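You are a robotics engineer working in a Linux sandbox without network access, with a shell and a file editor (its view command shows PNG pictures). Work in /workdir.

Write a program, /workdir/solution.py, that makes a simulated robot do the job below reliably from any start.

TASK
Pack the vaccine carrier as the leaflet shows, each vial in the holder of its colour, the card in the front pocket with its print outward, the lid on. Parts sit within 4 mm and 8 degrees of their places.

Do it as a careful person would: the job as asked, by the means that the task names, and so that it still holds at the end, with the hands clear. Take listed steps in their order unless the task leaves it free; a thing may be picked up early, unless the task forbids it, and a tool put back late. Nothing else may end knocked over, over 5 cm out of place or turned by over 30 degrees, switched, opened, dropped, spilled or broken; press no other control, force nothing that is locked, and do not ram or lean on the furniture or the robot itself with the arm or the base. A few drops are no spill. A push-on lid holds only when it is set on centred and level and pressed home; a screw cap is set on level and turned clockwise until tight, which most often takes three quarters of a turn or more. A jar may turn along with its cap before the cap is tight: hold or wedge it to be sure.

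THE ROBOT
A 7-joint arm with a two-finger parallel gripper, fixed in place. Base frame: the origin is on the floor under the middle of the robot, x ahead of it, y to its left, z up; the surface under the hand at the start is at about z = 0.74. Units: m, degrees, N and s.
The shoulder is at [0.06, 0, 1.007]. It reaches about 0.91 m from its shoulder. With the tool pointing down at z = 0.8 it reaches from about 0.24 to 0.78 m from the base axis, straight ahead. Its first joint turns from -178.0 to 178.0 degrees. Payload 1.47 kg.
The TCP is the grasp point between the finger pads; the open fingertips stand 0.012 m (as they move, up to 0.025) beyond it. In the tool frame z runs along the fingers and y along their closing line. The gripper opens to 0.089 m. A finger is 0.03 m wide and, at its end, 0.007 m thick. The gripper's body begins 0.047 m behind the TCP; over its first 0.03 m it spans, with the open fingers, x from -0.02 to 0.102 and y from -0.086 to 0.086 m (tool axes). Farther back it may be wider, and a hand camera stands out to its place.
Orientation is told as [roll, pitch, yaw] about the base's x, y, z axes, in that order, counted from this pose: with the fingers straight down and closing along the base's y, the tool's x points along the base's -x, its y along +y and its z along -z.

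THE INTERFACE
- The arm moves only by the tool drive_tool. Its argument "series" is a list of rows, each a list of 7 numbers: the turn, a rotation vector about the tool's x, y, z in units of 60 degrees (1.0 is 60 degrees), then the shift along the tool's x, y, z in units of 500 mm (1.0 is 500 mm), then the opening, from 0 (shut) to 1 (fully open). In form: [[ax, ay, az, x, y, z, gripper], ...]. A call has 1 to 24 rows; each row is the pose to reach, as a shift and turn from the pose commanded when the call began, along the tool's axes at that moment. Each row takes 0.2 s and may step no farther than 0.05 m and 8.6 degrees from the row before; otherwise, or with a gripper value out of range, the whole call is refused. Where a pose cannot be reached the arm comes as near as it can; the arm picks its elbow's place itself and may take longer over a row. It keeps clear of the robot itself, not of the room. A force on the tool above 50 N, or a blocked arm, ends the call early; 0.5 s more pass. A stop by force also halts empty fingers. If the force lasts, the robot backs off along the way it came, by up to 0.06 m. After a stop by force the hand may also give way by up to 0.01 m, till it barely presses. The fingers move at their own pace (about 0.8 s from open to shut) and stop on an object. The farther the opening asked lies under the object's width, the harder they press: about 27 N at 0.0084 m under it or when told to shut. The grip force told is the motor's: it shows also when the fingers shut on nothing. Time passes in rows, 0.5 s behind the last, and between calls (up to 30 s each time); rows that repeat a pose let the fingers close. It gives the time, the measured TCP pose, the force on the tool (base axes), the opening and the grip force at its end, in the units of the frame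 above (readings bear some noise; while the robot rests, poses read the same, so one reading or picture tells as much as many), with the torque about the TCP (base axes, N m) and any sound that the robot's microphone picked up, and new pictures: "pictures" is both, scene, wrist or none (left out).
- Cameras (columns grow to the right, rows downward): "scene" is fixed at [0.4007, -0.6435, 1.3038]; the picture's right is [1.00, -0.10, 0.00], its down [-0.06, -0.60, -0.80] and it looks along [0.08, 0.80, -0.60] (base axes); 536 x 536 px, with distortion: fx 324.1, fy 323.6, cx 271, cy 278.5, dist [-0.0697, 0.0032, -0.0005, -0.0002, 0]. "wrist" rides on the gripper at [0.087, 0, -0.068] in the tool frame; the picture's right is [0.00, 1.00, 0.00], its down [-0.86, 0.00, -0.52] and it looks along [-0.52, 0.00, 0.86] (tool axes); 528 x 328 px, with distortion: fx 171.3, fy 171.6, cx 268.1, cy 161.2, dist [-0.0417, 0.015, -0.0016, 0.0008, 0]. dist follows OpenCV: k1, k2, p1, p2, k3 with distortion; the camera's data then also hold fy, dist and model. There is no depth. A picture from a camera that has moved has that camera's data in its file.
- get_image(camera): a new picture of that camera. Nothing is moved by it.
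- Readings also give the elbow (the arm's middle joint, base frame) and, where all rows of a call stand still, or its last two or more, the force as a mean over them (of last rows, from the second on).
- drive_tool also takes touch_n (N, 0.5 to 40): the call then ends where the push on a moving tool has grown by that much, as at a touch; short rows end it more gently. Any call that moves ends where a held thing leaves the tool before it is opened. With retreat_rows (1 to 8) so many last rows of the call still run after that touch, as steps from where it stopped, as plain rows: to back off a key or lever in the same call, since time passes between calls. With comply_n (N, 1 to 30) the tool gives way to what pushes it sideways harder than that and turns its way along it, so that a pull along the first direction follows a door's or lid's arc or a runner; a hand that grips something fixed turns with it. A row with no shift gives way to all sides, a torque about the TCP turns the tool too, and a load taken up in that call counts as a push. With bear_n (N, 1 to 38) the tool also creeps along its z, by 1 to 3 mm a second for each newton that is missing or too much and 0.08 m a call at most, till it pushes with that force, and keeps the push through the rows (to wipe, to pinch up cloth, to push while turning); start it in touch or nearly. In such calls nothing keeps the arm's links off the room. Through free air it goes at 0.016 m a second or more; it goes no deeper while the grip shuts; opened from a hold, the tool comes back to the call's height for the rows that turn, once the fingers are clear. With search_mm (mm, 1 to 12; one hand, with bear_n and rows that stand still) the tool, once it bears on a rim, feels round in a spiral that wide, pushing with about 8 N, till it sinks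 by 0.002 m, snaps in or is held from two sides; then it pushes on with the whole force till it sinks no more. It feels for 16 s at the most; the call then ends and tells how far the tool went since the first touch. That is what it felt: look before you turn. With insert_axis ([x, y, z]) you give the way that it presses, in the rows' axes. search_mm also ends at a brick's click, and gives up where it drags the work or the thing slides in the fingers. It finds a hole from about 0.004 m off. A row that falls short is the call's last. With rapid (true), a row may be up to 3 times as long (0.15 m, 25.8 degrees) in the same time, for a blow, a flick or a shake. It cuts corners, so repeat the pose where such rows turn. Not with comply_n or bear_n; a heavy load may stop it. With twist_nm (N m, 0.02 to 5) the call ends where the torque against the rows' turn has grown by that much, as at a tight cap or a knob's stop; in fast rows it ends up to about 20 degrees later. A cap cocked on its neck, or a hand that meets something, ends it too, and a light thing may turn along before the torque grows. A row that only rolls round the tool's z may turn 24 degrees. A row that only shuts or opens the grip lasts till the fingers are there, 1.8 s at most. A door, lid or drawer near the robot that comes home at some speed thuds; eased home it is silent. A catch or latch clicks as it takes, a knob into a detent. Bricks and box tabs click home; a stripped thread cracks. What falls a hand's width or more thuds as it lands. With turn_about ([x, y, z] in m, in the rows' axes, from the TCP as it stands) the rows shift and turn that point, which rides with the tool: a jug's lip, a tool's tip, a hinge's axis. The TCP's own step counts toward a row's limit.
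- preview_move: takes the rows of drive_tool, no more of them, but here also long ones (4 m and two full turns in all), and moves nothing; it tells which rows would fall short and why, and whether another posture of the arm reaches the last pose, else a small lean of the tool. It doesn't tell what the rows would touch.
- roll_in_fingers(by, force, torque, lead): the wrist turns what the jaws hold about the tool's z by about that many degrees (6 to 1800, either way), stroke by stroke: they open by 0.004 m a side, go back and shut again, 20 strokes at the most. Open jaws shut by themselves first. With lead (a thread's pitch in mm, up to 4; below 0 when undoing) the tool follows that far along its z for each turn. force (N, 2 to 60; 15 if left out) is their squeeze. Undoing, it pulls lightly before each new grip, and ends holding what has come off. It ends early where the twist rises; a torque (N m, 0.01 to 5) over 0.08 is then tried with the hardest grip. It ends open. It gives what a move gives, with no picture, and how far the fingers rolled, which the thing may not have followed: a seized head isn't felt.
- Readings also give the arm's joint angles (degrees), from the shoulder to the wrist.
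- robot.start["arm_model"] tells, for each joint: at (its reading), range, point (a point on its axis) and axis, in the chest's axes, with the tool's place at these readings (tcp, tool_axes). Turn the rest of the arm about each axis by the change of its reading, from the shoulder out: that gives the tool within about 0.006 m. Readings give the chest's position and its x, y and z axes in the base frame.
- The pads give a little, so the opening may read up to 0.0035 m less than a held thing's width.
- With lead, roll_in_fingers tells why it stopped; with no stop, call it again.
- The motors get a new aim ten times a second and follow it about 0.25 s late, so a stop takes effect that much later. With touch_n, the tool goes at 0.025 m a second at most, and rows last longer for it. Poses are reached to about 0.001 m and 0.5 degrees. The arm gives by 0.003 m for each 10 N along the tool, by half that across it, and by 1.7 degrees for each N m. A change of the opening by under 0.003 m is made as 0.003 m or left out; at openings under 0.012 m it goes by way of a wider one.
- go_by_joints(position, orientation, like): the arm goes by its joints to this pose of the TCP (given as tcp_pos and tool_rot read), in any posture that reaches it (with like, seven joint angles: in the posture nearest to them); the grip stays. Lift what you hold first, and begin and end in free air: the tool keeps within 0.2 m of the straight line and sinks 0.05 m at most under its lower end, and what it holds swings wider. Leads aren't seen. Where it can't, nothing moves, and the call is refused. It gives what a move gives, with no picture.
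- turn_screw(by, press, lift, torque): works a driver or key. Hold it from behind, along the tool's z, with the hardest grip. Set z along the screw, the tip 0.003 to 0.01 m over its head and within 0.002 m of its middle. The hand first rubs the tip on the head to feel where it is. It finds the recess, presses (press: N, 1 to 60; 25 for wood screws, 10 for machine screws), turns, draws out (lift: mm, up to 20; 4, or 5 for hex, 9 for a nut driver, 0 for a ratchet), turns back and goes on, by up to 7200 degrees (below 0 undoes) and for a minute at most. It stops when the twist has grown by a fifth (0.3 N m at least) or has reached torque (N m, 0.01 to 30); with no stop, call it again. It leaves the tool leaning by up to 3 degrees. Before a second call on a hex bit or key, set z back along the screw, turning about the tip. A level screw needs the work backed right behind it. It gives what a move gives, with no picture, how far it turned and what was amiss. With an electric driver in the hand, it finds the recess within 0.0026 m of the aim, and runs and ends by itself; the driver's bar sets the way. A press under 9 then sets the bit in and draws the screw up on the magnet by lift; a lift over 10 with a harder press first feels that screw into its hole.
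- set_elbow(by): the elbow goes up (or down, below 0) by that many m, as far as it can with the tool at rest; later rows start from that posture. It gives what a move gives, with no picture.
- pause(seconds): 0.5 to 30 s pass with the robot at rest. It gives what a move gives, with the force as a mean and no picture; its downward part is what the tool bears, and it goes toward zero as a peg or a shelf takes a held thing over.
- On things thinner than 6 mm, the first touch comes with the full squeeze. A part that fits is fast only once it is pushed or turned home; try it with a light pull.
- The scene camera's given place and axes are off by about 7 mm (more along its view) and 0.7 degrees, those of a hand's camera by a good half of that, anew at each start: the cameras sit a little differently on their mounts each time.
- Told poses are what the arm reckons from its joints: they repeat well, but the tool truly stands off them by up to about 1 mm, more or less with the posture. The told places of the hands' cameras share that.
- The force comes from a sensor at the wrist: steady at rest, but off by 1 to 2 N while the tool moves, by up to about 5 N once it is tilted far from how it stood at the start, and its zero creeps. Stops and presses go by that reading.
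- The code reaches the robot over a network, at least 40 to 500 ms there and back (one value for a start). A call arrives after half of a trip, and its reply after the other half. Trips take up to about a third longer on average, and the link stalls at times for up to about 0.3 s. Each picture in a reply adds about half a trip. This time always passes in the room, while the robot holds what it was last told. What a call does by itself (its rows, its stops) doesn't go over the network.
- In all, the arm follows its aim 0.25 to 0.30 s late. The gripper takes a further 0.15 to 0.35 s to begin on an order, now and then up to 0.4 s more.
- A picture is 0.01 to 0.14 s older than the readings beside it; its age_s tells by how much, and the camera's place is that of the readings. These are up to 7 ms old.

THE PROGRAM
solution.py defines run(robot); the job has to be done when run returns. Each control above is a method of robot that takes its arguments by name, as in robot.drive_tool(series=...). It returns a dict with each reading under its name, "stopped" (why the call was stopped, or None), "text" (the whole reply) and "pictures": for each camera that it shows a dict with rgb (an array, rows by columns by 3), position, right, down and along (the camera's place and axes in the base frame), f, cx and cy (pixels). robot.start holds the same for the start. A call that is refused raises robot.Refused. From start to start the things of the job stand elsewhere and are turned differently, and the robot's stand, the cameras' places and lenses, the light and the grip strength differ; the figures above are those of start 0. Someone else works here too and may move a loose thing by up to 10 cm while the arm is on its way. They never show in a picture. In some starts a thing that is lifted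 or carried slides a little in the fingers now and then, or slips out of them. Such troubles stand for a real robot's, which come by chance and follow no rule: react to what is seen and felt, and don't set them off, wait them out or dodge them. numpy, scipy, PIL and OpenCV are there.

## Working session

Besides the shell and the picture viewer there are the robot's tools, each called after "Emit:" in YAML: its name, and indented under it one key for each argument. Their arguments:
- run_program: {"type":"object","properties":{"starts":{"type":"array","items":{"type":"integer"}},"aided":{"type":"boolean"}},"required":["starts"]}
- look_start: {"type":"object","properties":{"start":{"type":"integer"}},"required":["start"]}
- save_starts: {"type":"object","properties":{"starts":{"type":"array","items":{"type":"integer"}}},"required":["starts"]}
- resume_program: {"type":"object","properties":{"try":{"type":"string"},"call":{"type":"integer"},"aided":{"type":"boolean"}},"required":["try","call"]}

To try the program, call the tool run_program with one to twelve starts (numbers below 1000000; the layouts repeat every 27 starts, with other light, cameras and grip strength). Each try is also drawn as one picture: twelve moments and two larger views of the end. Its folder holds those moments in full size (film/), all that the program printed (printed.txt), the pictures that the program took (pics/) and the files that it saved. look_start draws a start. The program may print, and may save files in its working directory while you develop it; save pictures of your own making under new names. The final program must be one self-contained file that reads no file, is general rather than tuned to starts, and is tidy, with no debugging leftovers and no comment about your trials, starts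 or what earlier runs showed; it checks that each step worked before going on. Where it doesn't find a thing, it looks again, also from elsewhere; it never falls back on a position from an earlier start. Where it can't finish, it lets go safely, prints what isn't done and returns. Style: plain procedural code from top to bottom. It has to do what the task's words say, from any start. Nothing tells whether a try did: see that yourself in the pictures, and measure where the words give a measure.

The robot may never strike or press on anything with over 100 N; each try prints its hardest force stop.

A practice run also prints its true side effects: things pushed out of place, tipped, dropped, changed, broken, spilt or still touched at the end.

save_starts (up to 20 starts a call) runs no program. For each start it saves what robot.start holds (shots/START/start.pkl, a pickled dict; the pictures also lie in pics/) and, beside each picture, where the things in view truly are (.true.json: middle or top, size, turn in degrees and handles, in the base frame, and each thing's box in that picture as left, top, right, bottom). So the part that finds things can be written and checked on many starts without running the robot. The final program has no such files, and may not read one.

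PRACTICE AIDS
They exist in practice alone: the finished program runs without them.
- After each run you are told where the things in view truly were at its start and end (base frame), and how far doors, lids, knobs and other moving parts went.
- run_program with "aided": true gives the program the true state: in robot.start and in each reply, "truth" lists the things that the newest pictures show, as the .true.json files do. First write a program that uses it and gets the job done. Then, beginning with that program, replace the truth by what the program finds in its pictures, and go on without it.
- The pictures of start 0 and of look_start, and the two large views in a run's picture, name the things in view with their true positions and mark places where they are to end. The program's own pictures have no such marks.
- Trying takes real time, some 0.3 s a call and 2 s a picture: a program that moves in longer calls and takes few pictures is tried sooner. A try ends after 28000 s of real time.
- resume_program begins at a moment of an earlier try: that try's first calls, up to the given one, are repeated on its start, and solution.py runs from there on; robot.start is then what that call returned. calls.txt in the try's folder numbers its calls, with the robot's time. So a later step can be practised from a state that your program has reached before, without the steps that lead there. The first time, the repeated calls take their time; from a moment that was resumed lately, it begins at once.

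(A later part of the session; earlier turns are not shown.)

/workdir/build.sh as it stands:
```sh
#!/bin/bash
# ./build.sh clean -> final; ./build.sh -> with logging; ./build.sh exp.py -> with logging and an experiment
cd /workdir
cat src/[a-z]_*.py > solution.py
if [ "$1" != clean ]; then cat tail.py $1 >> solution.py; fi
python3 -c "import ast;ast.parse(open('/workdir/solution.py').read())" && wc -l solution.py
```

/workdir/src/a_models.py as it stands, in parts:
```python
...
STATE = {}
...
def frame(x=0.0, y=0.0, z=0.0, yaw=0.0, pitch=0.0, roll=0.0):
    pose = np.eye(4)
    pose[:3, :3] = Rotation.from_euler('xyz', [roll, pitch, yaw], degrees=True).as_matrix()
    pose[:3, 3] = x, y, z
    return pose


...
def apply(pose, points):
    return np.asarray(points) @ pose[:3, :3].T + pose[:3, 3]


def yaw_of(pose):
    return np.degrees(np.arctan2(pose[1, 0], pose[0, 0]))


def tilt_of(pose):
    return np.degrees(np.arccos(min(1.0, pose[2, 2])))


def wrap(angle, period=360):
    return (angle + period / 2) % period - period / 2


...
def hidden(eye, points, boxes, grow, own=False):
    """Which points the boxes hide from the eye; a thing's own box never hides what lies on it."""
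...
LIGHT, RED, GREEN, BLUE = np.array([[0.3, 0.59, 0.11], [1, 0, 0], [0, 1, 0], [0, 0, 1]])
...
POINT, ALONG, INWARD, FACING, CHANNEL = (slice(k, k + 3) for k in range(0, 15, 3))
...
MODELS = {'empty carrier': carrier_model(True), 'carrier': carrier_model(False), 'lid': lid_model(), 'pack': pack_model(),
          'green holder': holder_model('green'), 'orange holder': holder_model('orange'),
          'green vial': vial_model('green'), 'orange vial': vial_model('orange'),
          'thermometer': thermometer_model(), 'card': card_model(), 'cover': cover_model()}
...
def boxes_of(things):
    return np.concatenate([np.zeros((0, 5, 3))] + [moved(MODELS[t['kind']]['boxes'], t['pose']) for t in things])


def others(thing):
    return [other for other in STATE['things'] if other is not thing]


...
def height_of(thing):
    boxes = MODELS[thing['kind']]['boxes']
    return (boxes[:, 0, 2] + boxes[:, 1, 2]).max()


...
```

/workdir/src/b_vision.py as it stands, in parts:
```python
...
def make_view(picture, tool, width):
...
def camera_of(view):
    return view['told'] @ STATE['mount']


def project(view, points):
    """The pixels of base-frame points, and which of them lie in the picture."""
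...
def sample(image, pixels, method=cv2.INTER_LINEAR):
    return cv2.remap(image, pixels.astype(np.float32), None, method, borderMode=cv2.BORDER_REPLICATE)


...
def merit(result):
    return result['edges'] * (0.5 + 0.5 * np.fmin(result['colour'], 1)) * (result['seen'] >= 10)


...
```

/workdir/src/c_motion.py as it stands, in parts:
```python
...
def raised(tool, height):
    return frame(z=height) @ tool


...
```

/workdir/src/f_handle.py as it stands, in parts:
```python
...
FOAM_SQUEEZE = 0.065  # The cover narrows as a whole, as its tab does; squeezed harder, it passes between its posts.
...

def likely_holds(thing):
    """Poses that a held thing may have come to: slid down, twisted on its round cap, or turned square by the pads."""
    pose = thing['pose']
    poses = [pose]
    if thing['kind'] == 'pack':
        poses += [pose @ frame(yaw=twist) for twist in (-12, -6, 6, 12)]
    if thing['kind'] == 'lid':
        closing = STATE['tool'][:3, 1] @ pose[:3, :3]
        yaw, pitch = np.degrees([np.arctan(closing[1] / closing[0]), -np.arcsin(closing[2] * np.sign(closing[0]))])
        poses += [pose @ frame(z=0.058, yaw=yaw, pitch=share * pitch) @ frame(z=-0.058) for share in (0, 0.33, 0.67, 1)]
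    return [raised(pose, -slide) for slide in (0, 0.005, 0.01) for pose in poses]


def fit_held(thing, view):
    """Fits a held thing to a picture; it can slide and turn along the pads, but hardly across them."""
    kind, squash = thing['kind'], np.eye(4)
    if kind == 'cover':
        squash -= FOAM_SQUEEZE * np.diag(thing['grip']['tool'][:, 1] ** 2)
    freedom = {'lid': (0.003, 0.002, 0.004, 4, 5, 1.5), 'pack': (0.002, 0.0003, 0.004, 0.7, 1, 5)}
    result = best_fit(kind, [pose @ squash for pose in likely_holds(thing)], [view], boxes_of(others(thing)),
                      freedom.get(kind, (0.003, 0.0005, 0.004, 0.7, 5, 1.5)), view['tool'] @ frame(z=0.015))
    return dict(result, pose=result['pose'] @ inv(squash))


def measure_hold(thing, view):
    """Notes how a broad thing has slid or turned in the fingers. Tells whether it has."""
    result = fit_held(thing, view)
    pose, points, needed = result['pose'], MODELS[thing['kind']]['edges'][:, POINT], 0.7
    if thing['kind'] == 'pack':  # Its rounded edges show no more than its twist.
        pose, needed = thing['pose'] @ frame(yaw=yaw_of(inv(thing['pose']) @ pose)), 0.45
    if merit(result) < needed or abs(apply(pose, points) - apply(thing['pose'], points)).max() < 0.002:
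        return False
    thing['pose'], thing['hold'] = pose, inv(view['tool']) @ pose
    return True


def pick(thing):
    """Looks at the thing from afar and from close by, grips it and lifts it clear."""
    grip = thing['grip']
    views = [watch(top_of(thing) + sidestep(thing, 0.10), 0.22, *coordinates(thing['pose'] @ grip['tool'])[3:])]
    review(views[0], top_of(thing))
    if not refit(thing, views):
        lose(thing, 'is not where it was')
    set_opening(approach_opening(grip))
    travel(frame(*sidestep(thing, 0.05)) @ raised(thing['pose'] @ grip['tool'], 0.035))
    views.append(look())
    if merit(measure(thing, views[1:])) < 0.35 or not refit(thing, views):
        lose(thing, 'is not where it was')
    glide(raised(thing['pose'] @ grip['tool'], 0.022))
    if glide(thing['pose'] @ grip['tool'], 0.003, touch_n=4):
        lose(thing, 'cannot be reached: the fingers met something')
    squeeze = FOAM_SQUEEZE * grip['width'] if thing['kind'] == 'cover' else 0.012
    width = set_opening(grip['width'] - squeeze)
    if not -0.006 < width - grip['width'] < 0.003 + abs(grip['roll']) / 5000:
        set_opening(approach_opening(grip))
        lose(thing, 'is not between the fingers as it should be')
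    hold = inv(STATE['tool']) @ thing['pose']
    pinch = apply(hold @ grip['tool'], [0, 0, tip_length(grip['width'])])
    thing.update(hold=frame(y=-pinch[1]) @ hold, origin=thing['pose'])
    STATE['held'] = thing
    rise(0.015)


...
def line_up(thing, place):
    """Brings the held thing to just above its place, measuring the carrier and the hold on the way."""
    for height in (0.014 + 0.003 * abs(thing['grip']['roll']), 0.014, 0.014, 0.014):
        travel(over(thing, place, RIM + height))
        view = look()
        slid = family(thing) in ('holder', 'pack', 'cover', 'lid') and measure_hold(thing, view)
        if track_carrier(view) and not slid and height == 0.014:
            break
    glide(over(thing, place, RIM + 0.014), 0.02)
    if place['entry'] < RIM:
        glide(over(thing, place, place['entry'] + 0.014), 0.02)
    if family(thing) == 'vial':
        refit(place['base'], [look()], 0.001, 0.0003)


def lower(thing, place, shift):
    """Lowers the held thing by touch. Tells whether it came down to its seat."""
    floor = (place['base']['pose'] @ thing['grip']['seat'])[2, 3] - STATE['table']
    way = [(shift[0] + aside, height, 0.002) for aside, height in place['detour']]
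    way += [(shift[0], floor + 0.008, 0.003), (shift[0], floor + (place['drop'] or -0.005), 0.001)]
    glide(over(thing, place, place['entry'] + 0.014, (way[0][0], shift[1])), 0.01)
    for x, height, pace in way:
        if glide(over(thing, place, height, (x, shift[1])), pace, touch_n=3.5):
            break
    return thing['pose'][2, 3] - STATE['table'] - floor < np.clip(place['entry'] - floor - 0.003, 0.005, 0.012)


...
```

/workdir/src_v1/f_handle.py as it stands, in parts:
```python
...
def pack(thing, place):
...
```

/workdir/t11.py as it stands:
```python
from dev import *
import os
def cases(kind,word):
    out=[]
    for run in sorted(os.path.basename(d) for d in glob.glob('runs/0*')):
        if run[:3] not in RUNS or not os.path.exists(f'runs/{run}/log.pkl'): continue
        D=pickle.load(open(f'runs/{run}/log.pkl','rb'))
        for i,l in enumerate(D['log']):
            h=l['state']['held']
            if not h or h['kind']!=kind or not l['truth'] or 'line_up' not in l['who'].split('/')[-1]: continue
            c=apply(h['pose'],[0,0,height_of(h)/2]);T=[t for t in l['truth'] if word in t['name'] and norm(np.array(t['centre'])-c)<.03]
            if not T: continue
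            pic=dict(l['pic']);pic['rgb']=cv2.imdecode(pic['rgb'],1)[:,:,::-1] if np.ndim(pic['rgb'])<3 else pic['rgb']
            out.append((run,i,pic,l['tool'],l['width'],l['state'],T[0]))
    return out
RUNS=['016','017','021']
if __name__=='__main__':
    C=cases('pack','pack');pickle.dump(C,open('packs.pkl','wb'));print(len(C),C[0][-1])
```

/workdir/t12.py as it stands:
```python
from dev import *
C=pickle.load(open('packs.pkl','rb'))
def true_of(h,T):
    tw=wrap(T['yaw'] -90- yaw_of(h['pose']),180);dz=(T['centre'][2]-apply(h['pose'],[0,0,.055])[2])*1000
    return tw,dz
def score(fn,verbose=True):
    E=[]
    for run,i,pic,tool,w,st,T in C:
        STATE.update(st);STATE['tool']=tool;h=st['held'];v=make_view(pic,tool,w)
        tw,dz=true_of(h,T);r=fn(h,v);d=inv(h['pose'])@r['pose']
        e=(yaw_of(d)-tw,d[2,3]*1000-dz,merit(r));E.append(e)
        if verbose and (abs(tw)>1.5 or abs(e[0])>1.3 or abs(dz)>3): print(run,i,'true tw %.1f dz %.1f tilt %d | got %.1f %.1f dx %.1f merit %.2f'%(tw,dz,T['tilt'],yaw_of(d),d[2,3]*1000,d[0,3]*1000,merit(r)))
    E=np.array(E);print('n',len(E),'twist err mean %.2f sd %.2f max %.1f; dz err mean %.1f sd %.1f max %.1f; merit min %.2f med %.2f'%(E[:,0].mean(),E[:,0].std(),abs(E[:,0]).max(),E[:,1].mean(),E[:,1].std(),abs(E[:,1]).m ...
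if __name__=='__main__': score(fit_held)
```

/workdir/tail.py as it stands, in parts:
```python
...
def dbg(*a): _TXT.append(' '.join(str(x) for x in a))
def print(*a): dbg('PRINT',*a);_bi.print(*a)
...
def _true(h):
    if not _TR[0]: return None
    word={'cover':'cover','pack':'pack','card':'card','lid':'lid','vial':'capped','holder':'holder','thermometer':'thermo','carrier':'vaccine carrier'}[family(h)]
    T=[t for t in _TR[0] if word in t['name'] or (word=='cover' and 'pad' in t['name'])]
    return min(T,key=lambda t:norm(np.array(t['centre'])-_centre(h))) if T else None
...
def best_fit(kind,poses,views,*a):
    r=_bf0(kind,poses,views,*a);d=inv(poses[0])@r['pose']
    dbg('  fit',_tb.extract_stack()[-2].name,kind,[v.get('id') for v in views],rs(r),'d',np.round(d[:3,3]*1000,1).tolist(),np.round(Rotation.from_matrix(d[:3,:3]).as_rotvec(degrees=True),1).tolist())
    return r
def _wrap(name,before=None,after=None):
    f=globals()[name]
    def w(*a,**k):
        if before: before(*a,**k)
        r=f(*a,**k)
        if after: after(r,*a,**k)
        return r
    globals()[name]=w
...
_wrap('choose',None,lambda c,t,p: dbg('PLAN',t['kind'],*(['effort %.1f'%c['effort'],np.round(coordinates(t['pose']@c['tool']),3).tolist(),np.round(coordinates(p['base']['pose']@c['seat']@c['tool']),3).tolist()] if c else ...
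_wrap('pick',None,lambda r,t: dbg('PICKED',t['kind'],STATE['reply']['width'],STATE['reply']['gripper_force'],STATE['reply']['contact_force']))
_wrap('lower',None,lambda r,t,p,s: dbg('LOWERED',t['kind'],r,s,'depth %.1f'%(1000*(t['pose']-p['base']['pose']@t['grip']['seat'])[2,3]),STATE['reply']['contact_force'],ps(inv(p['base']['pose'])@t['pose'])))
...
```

```bash
cd /workdir && python3 - <<'E'
def sub(f,a,b):
    s=open(f).read();assert s.count(a)==1,(f,a,s.count(a));open(f,'w').write(s.replace(a,b))
f='src/f_handle.py'
s=open(f).read();i=s.index('def likely_holds');j=s.index('def pick')
open(f,'w').write(s[:i]+'''def fit_held(thing, view):
    """Fits a held thing to a picture. It may have slid down between the pads; the lid may also turn square to them."""
    kind, pose = thing['kind'], thing['pose']
    poses, squash, freedom = [pose], np.eye(4), (0.003, 0.0005, 0.004, 0.7, 5, 1.5)
    if kind == 'cover':
        squash -= FOAM_SQUEEZE * np.diag(thing['grip']['tool'][:, 1] ** 2)
    if kind == 'lid':
        closing = STATE['tool'][:3, 1] @ pose[:3, :3]
        yaw, pitch = np.degrees([np.arctan(closing[1] / closing[0]), -np.arcsin(closing[2] * np.sign(closing[0]))])
        poses += [pose @ frame(z=0.058, yaw=yaw, pitch=share * pitch) @ frame(z=-0.058) for share in (0, 0.33, 0.67, 1)]
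        freedom = (0.003, 0.002, 0.004, 4, 5, 1.5)
    poses = [raised(pose, -slide) @ squash for slide in (0, 0.005, 0.01) for pose in poses]
    result = best_fit(kind, poses, [view], boxes_of(others(thing)), freedom, view['tool'] @ frame(z=0.015))
    return dict(result, pose=result['pose'] @ inv(squash))


def twist_of(pack, view):
    """How far a held pack has turned on its round cap: its print, shading and edges all run along its length."""
    eye = camera_of(view)[:3, 3]
    face, top = np.linspace((0.015, 0, 0.02), (0.015, 0, 0.086), 45), np.linspace((0.015, 0, 0.086), (-0.022, 0, 0.086), 60)
    section = np.vstack([face, top]) * [np.sign(apply(inv(pack['pose']), eye)[0]), 1, 1]
    surface = section[:, None] + np.linspace((0, -0.057, 0), (0, 0.057, 0), 56)
    off_cap = (abs(surface[..., 1]) > 0.02) | (surface[..., 2] < 0.08)

    def streaks(twist):
        points = apply(pack['pose'] @ frame(yaw=twist), surface)
        shown = off_cap & ~hidden(eye, points.reshape(-1, 3), view['hand'], 0.003).reshape(off_cap.shape)
        shade = sample(view['rgb'], project(view, points)[0], cv2.INTER_CUBIC) @ RED
        return norm((np.clip(shade[2:] - shade[:-2], -6, 6) * shown[2:] * shown[:-2]).mean(1))

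    return max(np.arange(-15, 15.1, 0.5), key=streaks)


def measure_hold(thing, view):
    """Notes how a held thing has slid or turned in the fingers. Tells whether it has, by enough to look again."""
    if thing['kind'] == 'pack':
        pose, least = thing['pose'] @ frame(yaw=twist_of(thing, view)), 0
    else:
        result = fit_held(thing, view)
        pose, least = result['pose'] if merit(result) > 0.7 else thing['pose'], 0.002
    points = MODELS[thing['kind']]['edges'][:, POINT]
    change = abs(apply(pose, points) - apply(thing['pose'], points)).max()
    if change > least:
        thing['pose'], thing['hold'] = pose, inv(view['tool']) @ pose
    return change > 0.002


'''+s[j:])
sub(f,"0.005, 0.012)","0.005, 0.016)")
sub('tail.py',"_wrap('pick'","_wrap('twist_of',None,lambda r,t,v: dbg('  twist',r,'true',_true(t) and round(wrap(_true(t)['yaw']-90-yaw_of(t['pose']),180),1)))\n_wrap('pick'")
E
cat > t17.py <<'E'
from t12 import *
score(lambda h,v: dict(pose=h['pose']@frame(yaw=twist_of(h,v)),edges=1,colour=1,seen=99),False)
import t11
t11.RUNS=['013','014','015','016','017','021']
for kind,word in [('thermometer','thermo'),('green vial','capped'),('orange vial','capped'),('green holder','holder'),('orange holder','holder')]:
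    E=[]
    for run,i,pic,tool,w,st,T in t11.cases(kind,word):
        STATE.update(st);STATE['tool']=tool;h=st['held'];v=make_view(pic,tool,w)
        c=np.array(T['centre']);r=fit_held(h,v);mid=[0,0,height_of(h)/2]
        e0=(c-apply(h['pose'],mid))@tool[:3,:3]*1000;e1=(c-apply(r['pose'],mid))@tool[:3,:3]*1000;E.append([*e1,merit(r)])
        if norm(e0)>3 or norm(e1)>3 or T['tilt']>1: print(run,i,kind,'w',w,'before',e0.round(1),'after',e1.round(1),'tilt',T['tilt'],'fit tilt %.1f merit %.2f n %d'%(tilt_of(r['pose']),merit(r),r['seen']))
    E=np.array(E);print(kind,len(E),E.mean(0).round(2),E.std(0).round(2))
E
python3 t17.py
```

```text
n 93 twist err mean -0.20 sd 0.43 max 1.1; dz err mean 1.8 sd 3.4 max 12.9; merit min 1.00 med 1.00
016_start8 60 thermometer w 0.018 before [ 0.7 -0.   4.2] after [ 0.2 -0.1 -0.9] tilt 1 fit tilt 0.3 merit 0.51 n 34
017_start11 65 thermometer w 0.0499 before [-0.  -1.1  7.8] after [-1.4 -0.9  1.3] tilt 0 fit tilt 0.6 merit 0.83 n 42
017_start11 66 thermometer w 0.0499 before [-0.5 -0.1  7.5] after [-2.  -0.2  1. ] tilt 0 fit tilt 0.6 merit 0.83 n 42
017_start11 67 thermometer w 0.0499 before [ 0.3 -1.   7.7] after [-1.7 -0.7  1.7] tilt 0 fit tilt 0.8 merit 0.83 n 42
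017_start11 68 thermometer w 0.0499 before [-0.4 -0.9  7.4] after [-2.  -0.8  0.9] tilt 0 fit tilt 0.4 merit 0.81 n 42
017_start11 69 thermometer w 0.0499 before [ 0.  -0.5  7.8] after [-1.6 -0.2  1.6] tilt 0 fit tilt 0.4 merit 0.81 n 42
017_start11 70 thermometer w 0.0499 before [-0.4 -0.3  7.2] after [-1.7  0.2  1.3] tilt 0 fit tilt 0.3 merit 0.83 n 42
021_start21 60 thermometer w 0.0179 before [-1.4  0.5  2.7] after [-0.9  1.  -0.2] tilt 0 fit tilt 0.2 merit 0.71 n 34
thermometer 25 [-0.51  0.03 -0.06  0.69] [1.03 0.63 1.02 0.13]
016_start21 43 green vial w 0.0172 before [-1.2  0.2  0.2] after [-2.7  0.9  1.1] tilt 0 fit tilt 0.2 merit 0.29 n 33
016_start21 48 green vial w 0.0177 before [-0.6 -0.3  0.1] after [-4.9  0.4  6. ] tilt 1 fit tilt 0.2 merit 0.58 n 33
016_start21 53 green vial w 0.0179 before [-0.  -0.  -1.3] after [-2.9  0.5  3.7] tilt 1 fit tilt 0.2 merit 0.59 n 33
016_start21 57 green vial w 0.0177 before [ 0.9  0.9 -2. ] after [ 0.9  1.1 -3.1] tilt 1 fit tilt 0.3 merit 0.44 n 34
016_start21 58 green vial w 0.0177 before [ 0.9  0.2 -2.5] after [ 1.2  0.6 -4.1] tilt 1 fit tilt 1.6 merit 0.56 n 34
016_start6 46 green vial w 0.0175 before [ 0.8 -0.8 -0.5] after [ 0.1 -0.9  0.3] tilt 2 fit tilt 1.0 merit 0.45 n 34
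016_start8 40 green vial w 0.0176 before [ 0.7 -0.2 -0.8] after [-2.1 -0.2  2.5] tilt 0 fit tilt 0.6 merit 0.38 n 34
016_start8 45 green vial w 0.0173 before [-2.5  0.2  2. ] after [-1.9  0.6  0.7] tilt 0 fit tilt 0.8 merit 0.59 n 33
016_start8 46 green vial w 0.0173 before [-2.5 -0.1  2.2] after [-2.1  0.4  0.4] tilt 0 fit tilt 1.5 merit 0.59 n 33
016_start9 40 green vial w 0.0176 before [ 1.1 -0.6 -1.8] after [ 1.2 -0.4 -2.7] tilt 1 fit tilt 0.9 merit 0.40 n 33
017_start10 56 green vial w 0.0179 before [ 1.   0.2 -1.2] after [-3.1 -0.2  4.3] tilt 1 fit tilt 0.9 merit 0.43 n 33
017_start11 51 green vial w 0.0176 before [ 0.1 -0.8 -0.5] after [-2.9 -0.4  3.8] tilt 0 fit tilt 0.7 merit 0.44 n 32
017_start13 57 green vial w 0.018 before [ 0.8  1.3 -1.5] after [-1.9  1.2  3.3] tilt 1 fit tilt 0.8 merit 0.55 n 34
017_start14 48 green vial w 0.0177 before [ 0.3 -0.7 -0.1] after [-2.7 -0.4  4.1] tilt 1 fit tilt 0.3 merit 0.47 n 32
017_start14 53 green vial w 0.0177 before [ 0.6 -0.  -0.3] after [-2.3  0.4  3.5] tilt 0 fit tilt 0.7 merit 0.46 n 32
017_start21 48 green vial w 0.0177 before [-0.2  0.4 -2.2] after [ 0.8  1.1 -3.9] tilt 1 fit tilt 0.3 merit 0.63 n 34
017_start21 49 green vial w 0.0177 before [ 0.   0.7 -1.9] after [-3.4  1.4  4. ] tilt 1 fit tilt 1.0 merit 0.45 n 33
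017_start21 54 green vial w 0.0179 before [ 1.   0.6 -2.8] after [ 0.3  1.  -1.8] tilt 1 fit tilt 0.9 merit 0.52 n 34
017_start21 58 green vial w 0.0179 before [ 0.3  0.5 -2.9] after [ 0.3  1.  -3.7] tilt 0 fit tilt 1.3 merit 0.46 n 35
017_start21 59 green vial w 0.0179 before [ 1.   0.4 -2.8] after [ 1.4  1.1 -3.5] tilt 0 fit tilt 1.5 merit 0.46 n 35
017_start9 56 green vial w 0.018 before [ 0.5  0.1 -2. ] after [ 1.3 -0.4 -4. ] tilt 0 fit tilt 0.3 merit 0.42 n 36
021_start10 46 green vial w 0.0177 before [-1.5  0.   2.5] after [-3.1 -0.1  3.6] tilt 0 fit tilt 0.5 merit 0.44 n 33
021_start13 55 green vial w 0.018 before [ 1.1  0.1 -2. ] after [ 1.5  0.  -2.7] tilt 0 fit tilt 0.2 merit 0.50 n 36
021_start13 56 green vial w 0.018 before [ 1.2 -0.4 -2.3] after [ 1.7 -0.3 -3.1] tilt 0 fit tilt 0.1 merit 0.52 n 35
021_start21 41 green vial w 0.0172 before [-0.8  0.   0.7] after [-2.5  0.5  2.2] tilt 0 fit tilt 0.1 merit 0.35 n 33
021_start21 46 green vial w 0.0177 before [-0.3  0.5 -0.4] after [-3.4  0.9  5.2] tilt 0 fit tilt 0.6 merit 0.55 n 32
021_start21 51 green vial w 0.0179 before [-0.7  0.5 -1.1] after [-4.7  0.7  5.9] tilt 1 fit tilt 0.3 merit 0.56 n 33
021_start21 55 green vial w 0.0179 before [ 0.1  0.1 -1.6] after [ 0.1  0.4 -3.1] tilt 0 fit tilt 0.4 merit 0.59 n 35
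green vial 144 [-0.35  0.09 -0.39  0.48] [1.23 0.58 1.85 0.1 ]
016_start10 27 orange vial w 0.0177 before [ 1.  -0.4  1.2] after [-2.6 -0.5  3.8] tilt 0 fit tilt 0.8 merit 0.58 n 35
016_start21 21 orange vial w 0.0172 before [-0.8  0.1  1.6] after [-3.1  0.8  2.3] tilt 1 fit tilt 0.4 merit 0.39 n 29
016_start21 28 orange vial w 0.0177 before [-0.5  0.2 -0.7] after [-3.9  0.6  4.1] tilt 1 fit tilt 0.2 merit 0.61 n 33
016_start21 33 orange vial w 0.0179 before [-0.5  1.  -1.3] after [-5.1  1.4  5.1] tilt 1 fit tilt 0.3 merit 0.59 n 33
016_start5 20 orange vial w 0.0177 before [ 0.1  0.  -0.2] after [-2.6 -0.5  3.8] tilt 1 fit tilt 1.3 merit 0.78 n 34
016_start5 21 orange vial w 0.0177 before [ 0.5 -0.7 -0.7] after [-2.  -1.   3.1] tilt 1 fit tilt 0.8 merit 0.80 n 33
016_start5 35 orange vial w 0.0179 before [ 0.2 -0.3 -0.1] after [-1.7 -0.4  2.6] tilt 2 fit tilt 1.7 merit 0.89 n 35
016_start5 36 orange vial w 0.0179 before [ 1.  -0.1 -1. ] after [-2.2 -0.1  3.3] tilt 2 fit tilt 0.9 merit 0.80 n 35
016_start6 20 orange vial w 0.0171 before [-2.4 -0.  -0.1] after [-4.5 -0.1  3.4] tilt 1 fit tilt 2.4 merit 0.78 n 32
016_start6 21 orange vial w 0.0171 before [-1.8 -0.1 -0.5] after [-3.2  0.2  1.5] tilt 1 fit tilt 1.2 merit 0.88 n 32
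016_start6 26 orange vial w 0.0175 before [ 0.2 -0.2  1.4] after [-3.2 -0.3  5.2] tilt 1 fit tilt 1.4 merit 0.61 n 33
016_start6 31 orange vial w 0.0179 before [-0.  -1.1  1. ] after [-3.7 -0.8  6. ] tilt 1 fit tilt 0.8 merit 0.66 n 33
016_start6 35 orange vial w 0.0179 before [ 0.7 -0.5 -0.8] after [-3.9 -0.6  6.3] tilt 1 fit tilt 1.1 merit 0.67 n 31
016_start8 21 orange vial w 0.0176 before [-1.7 -1.   1. ] after [-2.9 -0.3  2.6] tilt 1 fit tilt 1.3 merit 0.83 n 33
016_start9 20 orange vial w 0.0176 before [ 0.3  0.8 -1. ] after [-2.2  0.2  2.4] tilt 0 fit tilt 2.0 merit 0.84 n 32
016_start9 21 orange vial w 0.0176 before [ 1.2  0.5 -0.7] after [-2.2  0.2  3.3] tilt 0 fit tilt 1.6 merit 0.82 n 33
016_start9 35 orange vial w 0.018 before [ 0.7  0.3 -1.7] after [-1.5 -0.3  1.1] tilt 2 fit tilt 1.4 merit 0.86 n 35
016_start9 36 orange vial w 0.018 before [ 0.4  0.4 -1.7] after [-1.9 -0.1  1.6] tilt 2 fit tilt 1.1 merit 0.80 n 35
017_start10 20 orange vial w 0.0173 before [-0.6 -0.6 -0.9] after [-2.7 -0.6  2.2] tilt 1 fit tilt 2.0 merit 0.74 n 35
017_start10 36 orange vial w 0.0179 before [ 0.1 -0.3 -0.1] after [-5.2 -0.2  6.2] tilt 1 fit tilt 0.6 merit 0.69 n 32
017_start11 25 orange vial w 0.0173 before [-0.9 -0.3 -0.2] after [-3.2  0.   3.1] tilt 0 fit tilt 3.2 merit 0.90 n 31
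017_start11 35 orange vial w 0.0179 before [-0.5 -0.9 -0.4] after [-2.4 -0.6  2.4] tilt 1 fit tilt 1.3 merit 0.64 n 34
017_start13 37 orange vial w 0.018 before [-0.4  0.4  0.3] after [-4.7  0.6  5.9] tilt 0 fit tilt 1.4 merit 0.59 n 33
017_start14 22 orange vial w 0.0177 before [-1.1  0.7 -0.1] after [-1.9  0.7  1.5] tilt 2 fit tilt 1.7 merit 0.77 n 32
017_start14 32 orange vial w 0.0179 before [-1.3  0.6 -0.9] after [-1.3  0.8 -0.4] tilt 2 fit tilt 0.4 merit 0.52 n 35
017_start14 33 orange vial w 0.0179 before [-0.9  0.3 -0.4] after [-3.2  0.4  3.8] tilt 2 fit tilt 0.9 merit 0.61 n 34
017_start14 38 orange vial w 0.0179 before [-1.7  0.3 -0.4] after [-2.5  0.8  1.7] tilt 1 fit tilt 1.2 merit 0.76 n 36
017_start21 20 orange vial w 0.0177 before [-0.   0.8 -0.9] after [-1.1  1.1 -0.7] tilt 2 fit tilt 0.4 merit 0.46 n 31
017_start21 21 orange vial w 0.0177 before [ 0.   0.8 -1. ] after [-2.6  0.8  1.5] tilt 2 fit tilt 0.5 merit 0.46 n 31
017_start21 22 orange vial w 0.0177 before [ 0.4  0.8 -0.3] after [ 0.1  1.  -0.5] tilt 2 fit tilt 0.1 merit 0.46 n 31
017_start21 28 orange vial w 0.0177 before [-0.3  0.2 -1.2] after [-4.6  0.5  5.7] tilt 1 fit tilt 0.4 merit 0.58 n 33
017_start21 33 orange vial w 0.0179 before [ 0.   0.2 -0.7] after [-4.1  1.   4.8] tilt 1 fit tilt 0.8 merit 0.58 n 32
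017_start9 31 orange vial w 0.018 before [ 0.4 -0.3 -0.7] after [-3.2  0.   3.8] tilt 0 fit tilt 1.3 merit 0.66 n 33
021_start10 26 orange vial w 0.0177 before [-0.4 -0.5  1.6] after [-3.6 -0.3  4. ] tilt 1 fit tilt 0.9 merit 0.52 n 35
021_start13 31 orange vial w 0.018 before [-0.4  0.7 -1.4] after [-4.7  1.3  4.6] tilt 1 fit tilt 2.0 merit 0.66 n 33
021_start16 26 orange vial w 0.0175 before [-1.   0.1  0.3] after [-4.1  0.   5.4] tilt 1 fit tilt 1.4 merit 0.54 n 33
021_start16 31 orange vial w 0.0179 before [-0.4  0.4 -0.5] after [-5.3  0.3  7.1] tilt 0 fit tilt 1.3 merit 0.55 n 33
021_start21 26 orange vial w 0.0177 before [-1.1 -0.5  0.3] after [-5.1  0.2  6.5] tilt 1 fit tilt 1.3 merit 0.61 n 33
021_start21 31 orange vial w 0.0179 before [0.1 0.9 0.2] after [-4.5  0.8  7.3] tilt 1 fit tilt 1.1 merit 0.65 n 33
021_start9 30 orange vial w 0.018 before [-0.3  0.3  0.3] after [-1.8  0.4  2.6] tilt 1 fit tilt 1.7 merit 0.61 n 33
021_start9 31 orange vial w 0.018 before [ 0.1 -0.1  0.3] after [-4.5  0.1  6.7] tilt 1 fit tilt 1.2 merit 0.66 n 33
orange vial 148 [-1.48  0.12  1.23  0.66] [1.41 0.59 2.08 0.13]
016_start10 17 green holder w 0.0336 before [-0.1 -0.3 -0.5] after [ 0.  -0.1 -0.6] tilt 3 fit tilt 3.0 merit 0.80 n 69
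016_start21 16 green holder w 0.0335 before [ 0.5  0.7 -1.3] after [-0.3  2.  -1.2] tilt 3 fit tilt 3.2 merit 0.91 n 66
016_start5 16 green holder w 0.0335 before [ 0.4 -0.   1.1] after [-0.3 -0.4  1.2] tilt 3 fit tilt 3.1 merit 0.97 n 65
016_start6 16 green holder w 0.0334 before [ 0.3 -1.5  0.7] after [ 0.4 -1.   0.6] tilt 3 fit tilt 3.3 merit 0.86 n 69
016_start8 16 green holder w 0.0335 before [0.2 0.3 0.7] after [ 1.1  0.6 -0. ] tilt 3 fit tilt 2.5 merit 0.95 n 66
016_start9 16 green holder w 0.0335 before [ 0.3 -0.3 -0.6] after [ 0.4 -0.2 -0.5] tilt 3 fit tilt 3.0 merit 0.95 n 66
017_start10 16 green holder w 0.0336 before [ 0.5  0.4 -0.8] after [ 0.7  0.1 -1. ] tilt 3 fit tilt 3.5 merit 0.82 n 70
017_start11 21 green holder w 0.0336 before [ 1.  -0.2  0.1] after [0.8 0.2 0.4] tilt 3 fit tilt 3.2 merit 0.87 n 67
017_start13 22 green holder w 0.0336 before [ 0.7  1.1 -0.9] after [ 1.6  1.5 -0.7] tilt 3 fit tilt 2.9 merit 0.97 n 66
017_start14 17 green holder w 0.0335 before [-0.2 -1.2  0.5] after [0.1 0.1 0.1] tilt 3 fit tilt 2.9 merit 0.95 n 65
017_start14 18 green holder w 0.0335 before [ 0.  -1.2 -0.1] after [ 0.  -0.  -0.5] tilt 3 fit tilt 3.0 merit 0.97 n 65
017_start21 16 green holder w 0.0335 before [-0.  -0.3 -1.2] after [-0.   1.1 -1.4] tilt 3 fit tilt 2.7 merit 0.93 n 68
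017_start9 16 green holder w 0.0335 before [ 0.4  0.2 -0.1] after [ 0.4  0.4 -0.1] tilt 3 fit tilt 2.7 merit 0.95 n 66
021_start10 16 green holder w 0.0336 before [ 0.7 -0.6 -0.4] after [ 1.  -0.2 -0.5] tilt 3 fit tilt 3.2 merit 0.77 n 69
021_start13 16 green holder w 0.0336 before [-0.1  0.5 -0.6] after [-0.1  0.9 -0.6] tilt 3 fit tilt 2.7 merit 0.98 n 66
021_start15 16 green holder w 0.0336 before [0.5 0.2 0.2] after [ 0.5  0.8 -0.3] tilt 3 fit tilt 3.0 merit 0.97 n 65
021_start16 16 green holder w 0.0335 before [1.1 0.6 0. ] after [0.2 0.5 1. ] tilt 3 fit tilt 3.0 merit 0.93 n 69
021_start21 16 green holder w 0.0335 before [ 0.1  0.5 -0.7] after [ 0.   1.2 -0.6] tilt 3 fit tilt 3.0 merit 0.95 n 65
021_start9 16 green holder w 0.0335 before [ 0.3  0.4 -0.4] after [-0.2  0.1 -0.1] tilt 3 fit tilt 3.0 merit 0.97 n 66
green holder 19 [ 0.33  0.38 -0.26  0.92] [0.5  0.7  0.67 0.06]
016_start10 12 orange holder w 0.0336 before [-1.2  0.5  8.5] after [-0.2  0.2 -0.6] tilt 3 fit tilt 3.4 merit 0.94 n 66
016_start10 13 orange holder w 0.0336 before [-1.1  0.2  8.6] after [ 0.1 -0.2 -0.7] tilt 3 fit tilt 3.2 merit 0.89 n 66
016_start21 12 orange holder w 0.0335 before [ 0.2  0.5 -1. ] after [ 0.4  1.7 -0.9] tilt 3 fit tilt 3.0 merit 0.92 n 66
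016_start5 12 orange holder w 0.0335 before [ 0.5 -0.1  0.9] after [-0.3 -0.4  1.3] tilt 3 fit tilt 3.1 merit 0.95 n 65
016_start6 12 orange holder w 0.0334 before [ 0.7 -1.2  0.6] after [ 1.1 -0.7  0.4] tilt 3 fit tilt 2.8 merit 0.95 n 66
016_start8 12 orange holder w 0.0335 before [ 0.4  0.1 -0.3] after [ 0.9  0.1 -0.5] tilt 3 fit tilt 3.0 merit 0.97 n 66
016_start9 12 orange holder w 0.0335 before [ 0.9  0.4 -0.2] after [ 0.7  0.5 -0. ] tilt 3 fit tilt 2.8 merit 0.97 n 66
017_start10 12 orange holder w 0.0336 before [-0.  -0.3  0.2] after [ 0.  -0.4  0.2] tilt 3 fit tilt 2.8 merit 0.95 n 66
017_start11 17 orange holder w 0.0336 before [ 0.7 -0.6 -0.3] after [ 0.6 -0.3 -0.3] tilt 4 fit tilt 4.2 merit 0.95 n 65
017_start13 17 orange holder w 0.0336 before [0.2 0.8 2.1] after [ 0.8  1.3 -0.5] tilt 3 fit tilt 2.9 merit 0.97 n 66
017_start13 18 orange holder w 0.0336 before [ 0.6  0.9 -1.1] after [ 0.9  0.6 -1.4] tilt 3 fit tilt 3.5 merit 0.98 n 66
017_start14 12 orange holder w 0.0335 before [ 0.1 -0.6  4.5] after [ 1.   0.5 -0.2] tilt 3 fit tilt 3.0 merit 0.86 n 65
017_start14 13 orange holder w 0.0335 before [0.  0.5 0.5] after [-0.2  0.4  0.1] tilt 3 fit tilt 3.4 merit 0.94 n 66
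017_start21 12 orange holder w 0.0335 before [-0.1  0.6 -1.4] after [ 0.1  1.8 -0.9] tilt 3 fit tilt 3.2 merit 0.94 n 66
017_start9 12 orange holder w 0.0335 before [ 0.5  0.3 -0.9] after [ 0.5  0.4 -0.4] tilt 3 fit tilt 3.1 merit 0.95 n 66
021_start10 12 orange holder w 0.0336 before [ 0.3 -0.1 -0.6] after [ 0.7  0.1 -0.7] tilt 3 fit tilt 3.0 merit 0.86 n 65
021_start13 12 orange holder w 0.0336 before [ 0.3  0.6 -1. ] after [ 0.3  0.9 -0.6] tilt 3 fit tilt 2.8 merit 0.94 n 66
021_start15 12 orange holder w 0.0336 before [ 0.6  0.4 -0.4] after [ 0.7  0.7 -0.3] tilt 3 fit tilt 3.3 merit 0.98 n 65
021_start16 12 orange holder w 0.0335 before [ 0.1 -0.6  0.6] after [ 0.1 -0.5  0.3] tilt 3 fit tilt 3.0 merit 0.97 n 66
021_start21 12 orange holder w 0.0335 before [-0.4  0.6 -0. ] after [-0.7  0.9  0. ] tilt 3 fit tilt 2.7 merit 0.95 n 66
021_start9 12 orange holder w 0.0335 before [ 0.1 -0.1 -0. ] after [-0.1 -0.5 -0. ] tilt 3 fit tilt 3.2 merit 0.97 n 65
orange holder 21 [ 0.36  0.34 -0.28  0.94] [0.48 0.71 0.56 0.03]
```

```bash
cd /workdir && sed -i 's/poses, squash, freedom = \[pose\], np.eye(4), (0.003, 0.0005, 0.004, 0.7, 5, 1.5)/poses, squash, freedom = [pose], np.eye(4), (0.001, 0.0005, 0.004, 0.7, 3, 1.5)/' src/f_handle.py && sed -i "s/,('green vial','capped'),('orange vial','capped')//; s/ or T\['tilt'\]>1//" t17.py && python3 t17.py
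```

```text
n 93 twist err mean -0.20 sd 0.43 max 1.1; dz err mean 1.8 sd 3.4 max 12.9; merit min 1.00 med 1.00
016_start8 60 thermometer w 0.018 before [ 0.7 -0.   4.2] after [ 0.3 -0.1 -1. ] tilt 1 fit tilt 0.3 merit 0.47 n 34
017_start11 65 thermometer w 0.0499 before [-0.  -1.1  7.8] after [-0.9 -1.   0.7] tilt 0 fit tilt 0.9 merit 0.83 n 42
017_start11 66 thermometer w 0.0499 before [-0.5 -0.1  7.5] after [-1.5 -0.1  0.5] tilt 0 fit tilt 0.7 merit 0.65 n 42
017_start11 67 thermometer w 0.0499 before [ 0.3 -1.   7.7] after [-1.  -0.8  1. ] tilt 0 fit tilt 0.7 merit 0.79 n 42
017_start11 68 thermometer w 0.0499 before [-0.4 -0.9  7.4] after [-1.6 -0.8  0.5] tilt 0 fit tilt 0.5 merit 0.73 n 42
017_start11 69 thermometer w 0.0499 before [ 0.  -0.5  7.8] after [-1.1 -0.3  1. ] tilt 0 fit tilt 0.7 merit 0.83 n 42
017_start11 70 thermometer w 0.0499 before [-0.4 -0.3  7.2] after [-1.2 -0.   0.6] tilt 0 fit tilt 0.3 merit 0.83 n 42
021_start21 60 thermometer w 0.0179 before [-1.4  0.5  2.7] after [-1.   1.  -0.1] tilt 0 fit tilt 0.2 merit 0.71 n 34
thermometer 25 [-0.34 -0.01 -0.23  0.68] [0.8  0.63 0.76 0.13]
green holder 19 [ 0.33  0.38 -0.26  0.92] [0.48 0.7  0.66 0.06]
016_start10 12 orange holder w 0.0336 before [-1.2  0.5  8.5] after [-0.3  0.2 -0.5] tilt 3 fit tilt 3.4 merit 0.92 n 66
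016_start10 13 orange holder w 0.0336 before [-1.1  0.2  8.6] after [-0.1 -0.2 -0.6] tilt 3 fit tilt 3.2 merit 0.94 n 66
017_start14 12 orange holder w 0.0335 before [ 0.1 -0.6  4.5] after [ 0.9  0.5 -0.1] tilt 3 fit tilt 3.0 merit 0.86 n 65
orange holder 21 [ 0.35  0.34 -0.27  0.95] [0.48 0.71 0.54 0.03]
```

```bash
cd /workdir && sed -i "s/slid = family(thing) in ('holder', 'pack', 'cover', 'lid') and/slid = family(thing) not in ('vial', 'card') and/" src/f_handle.py && ./build.sh
```

```text
1262 solution.py
```

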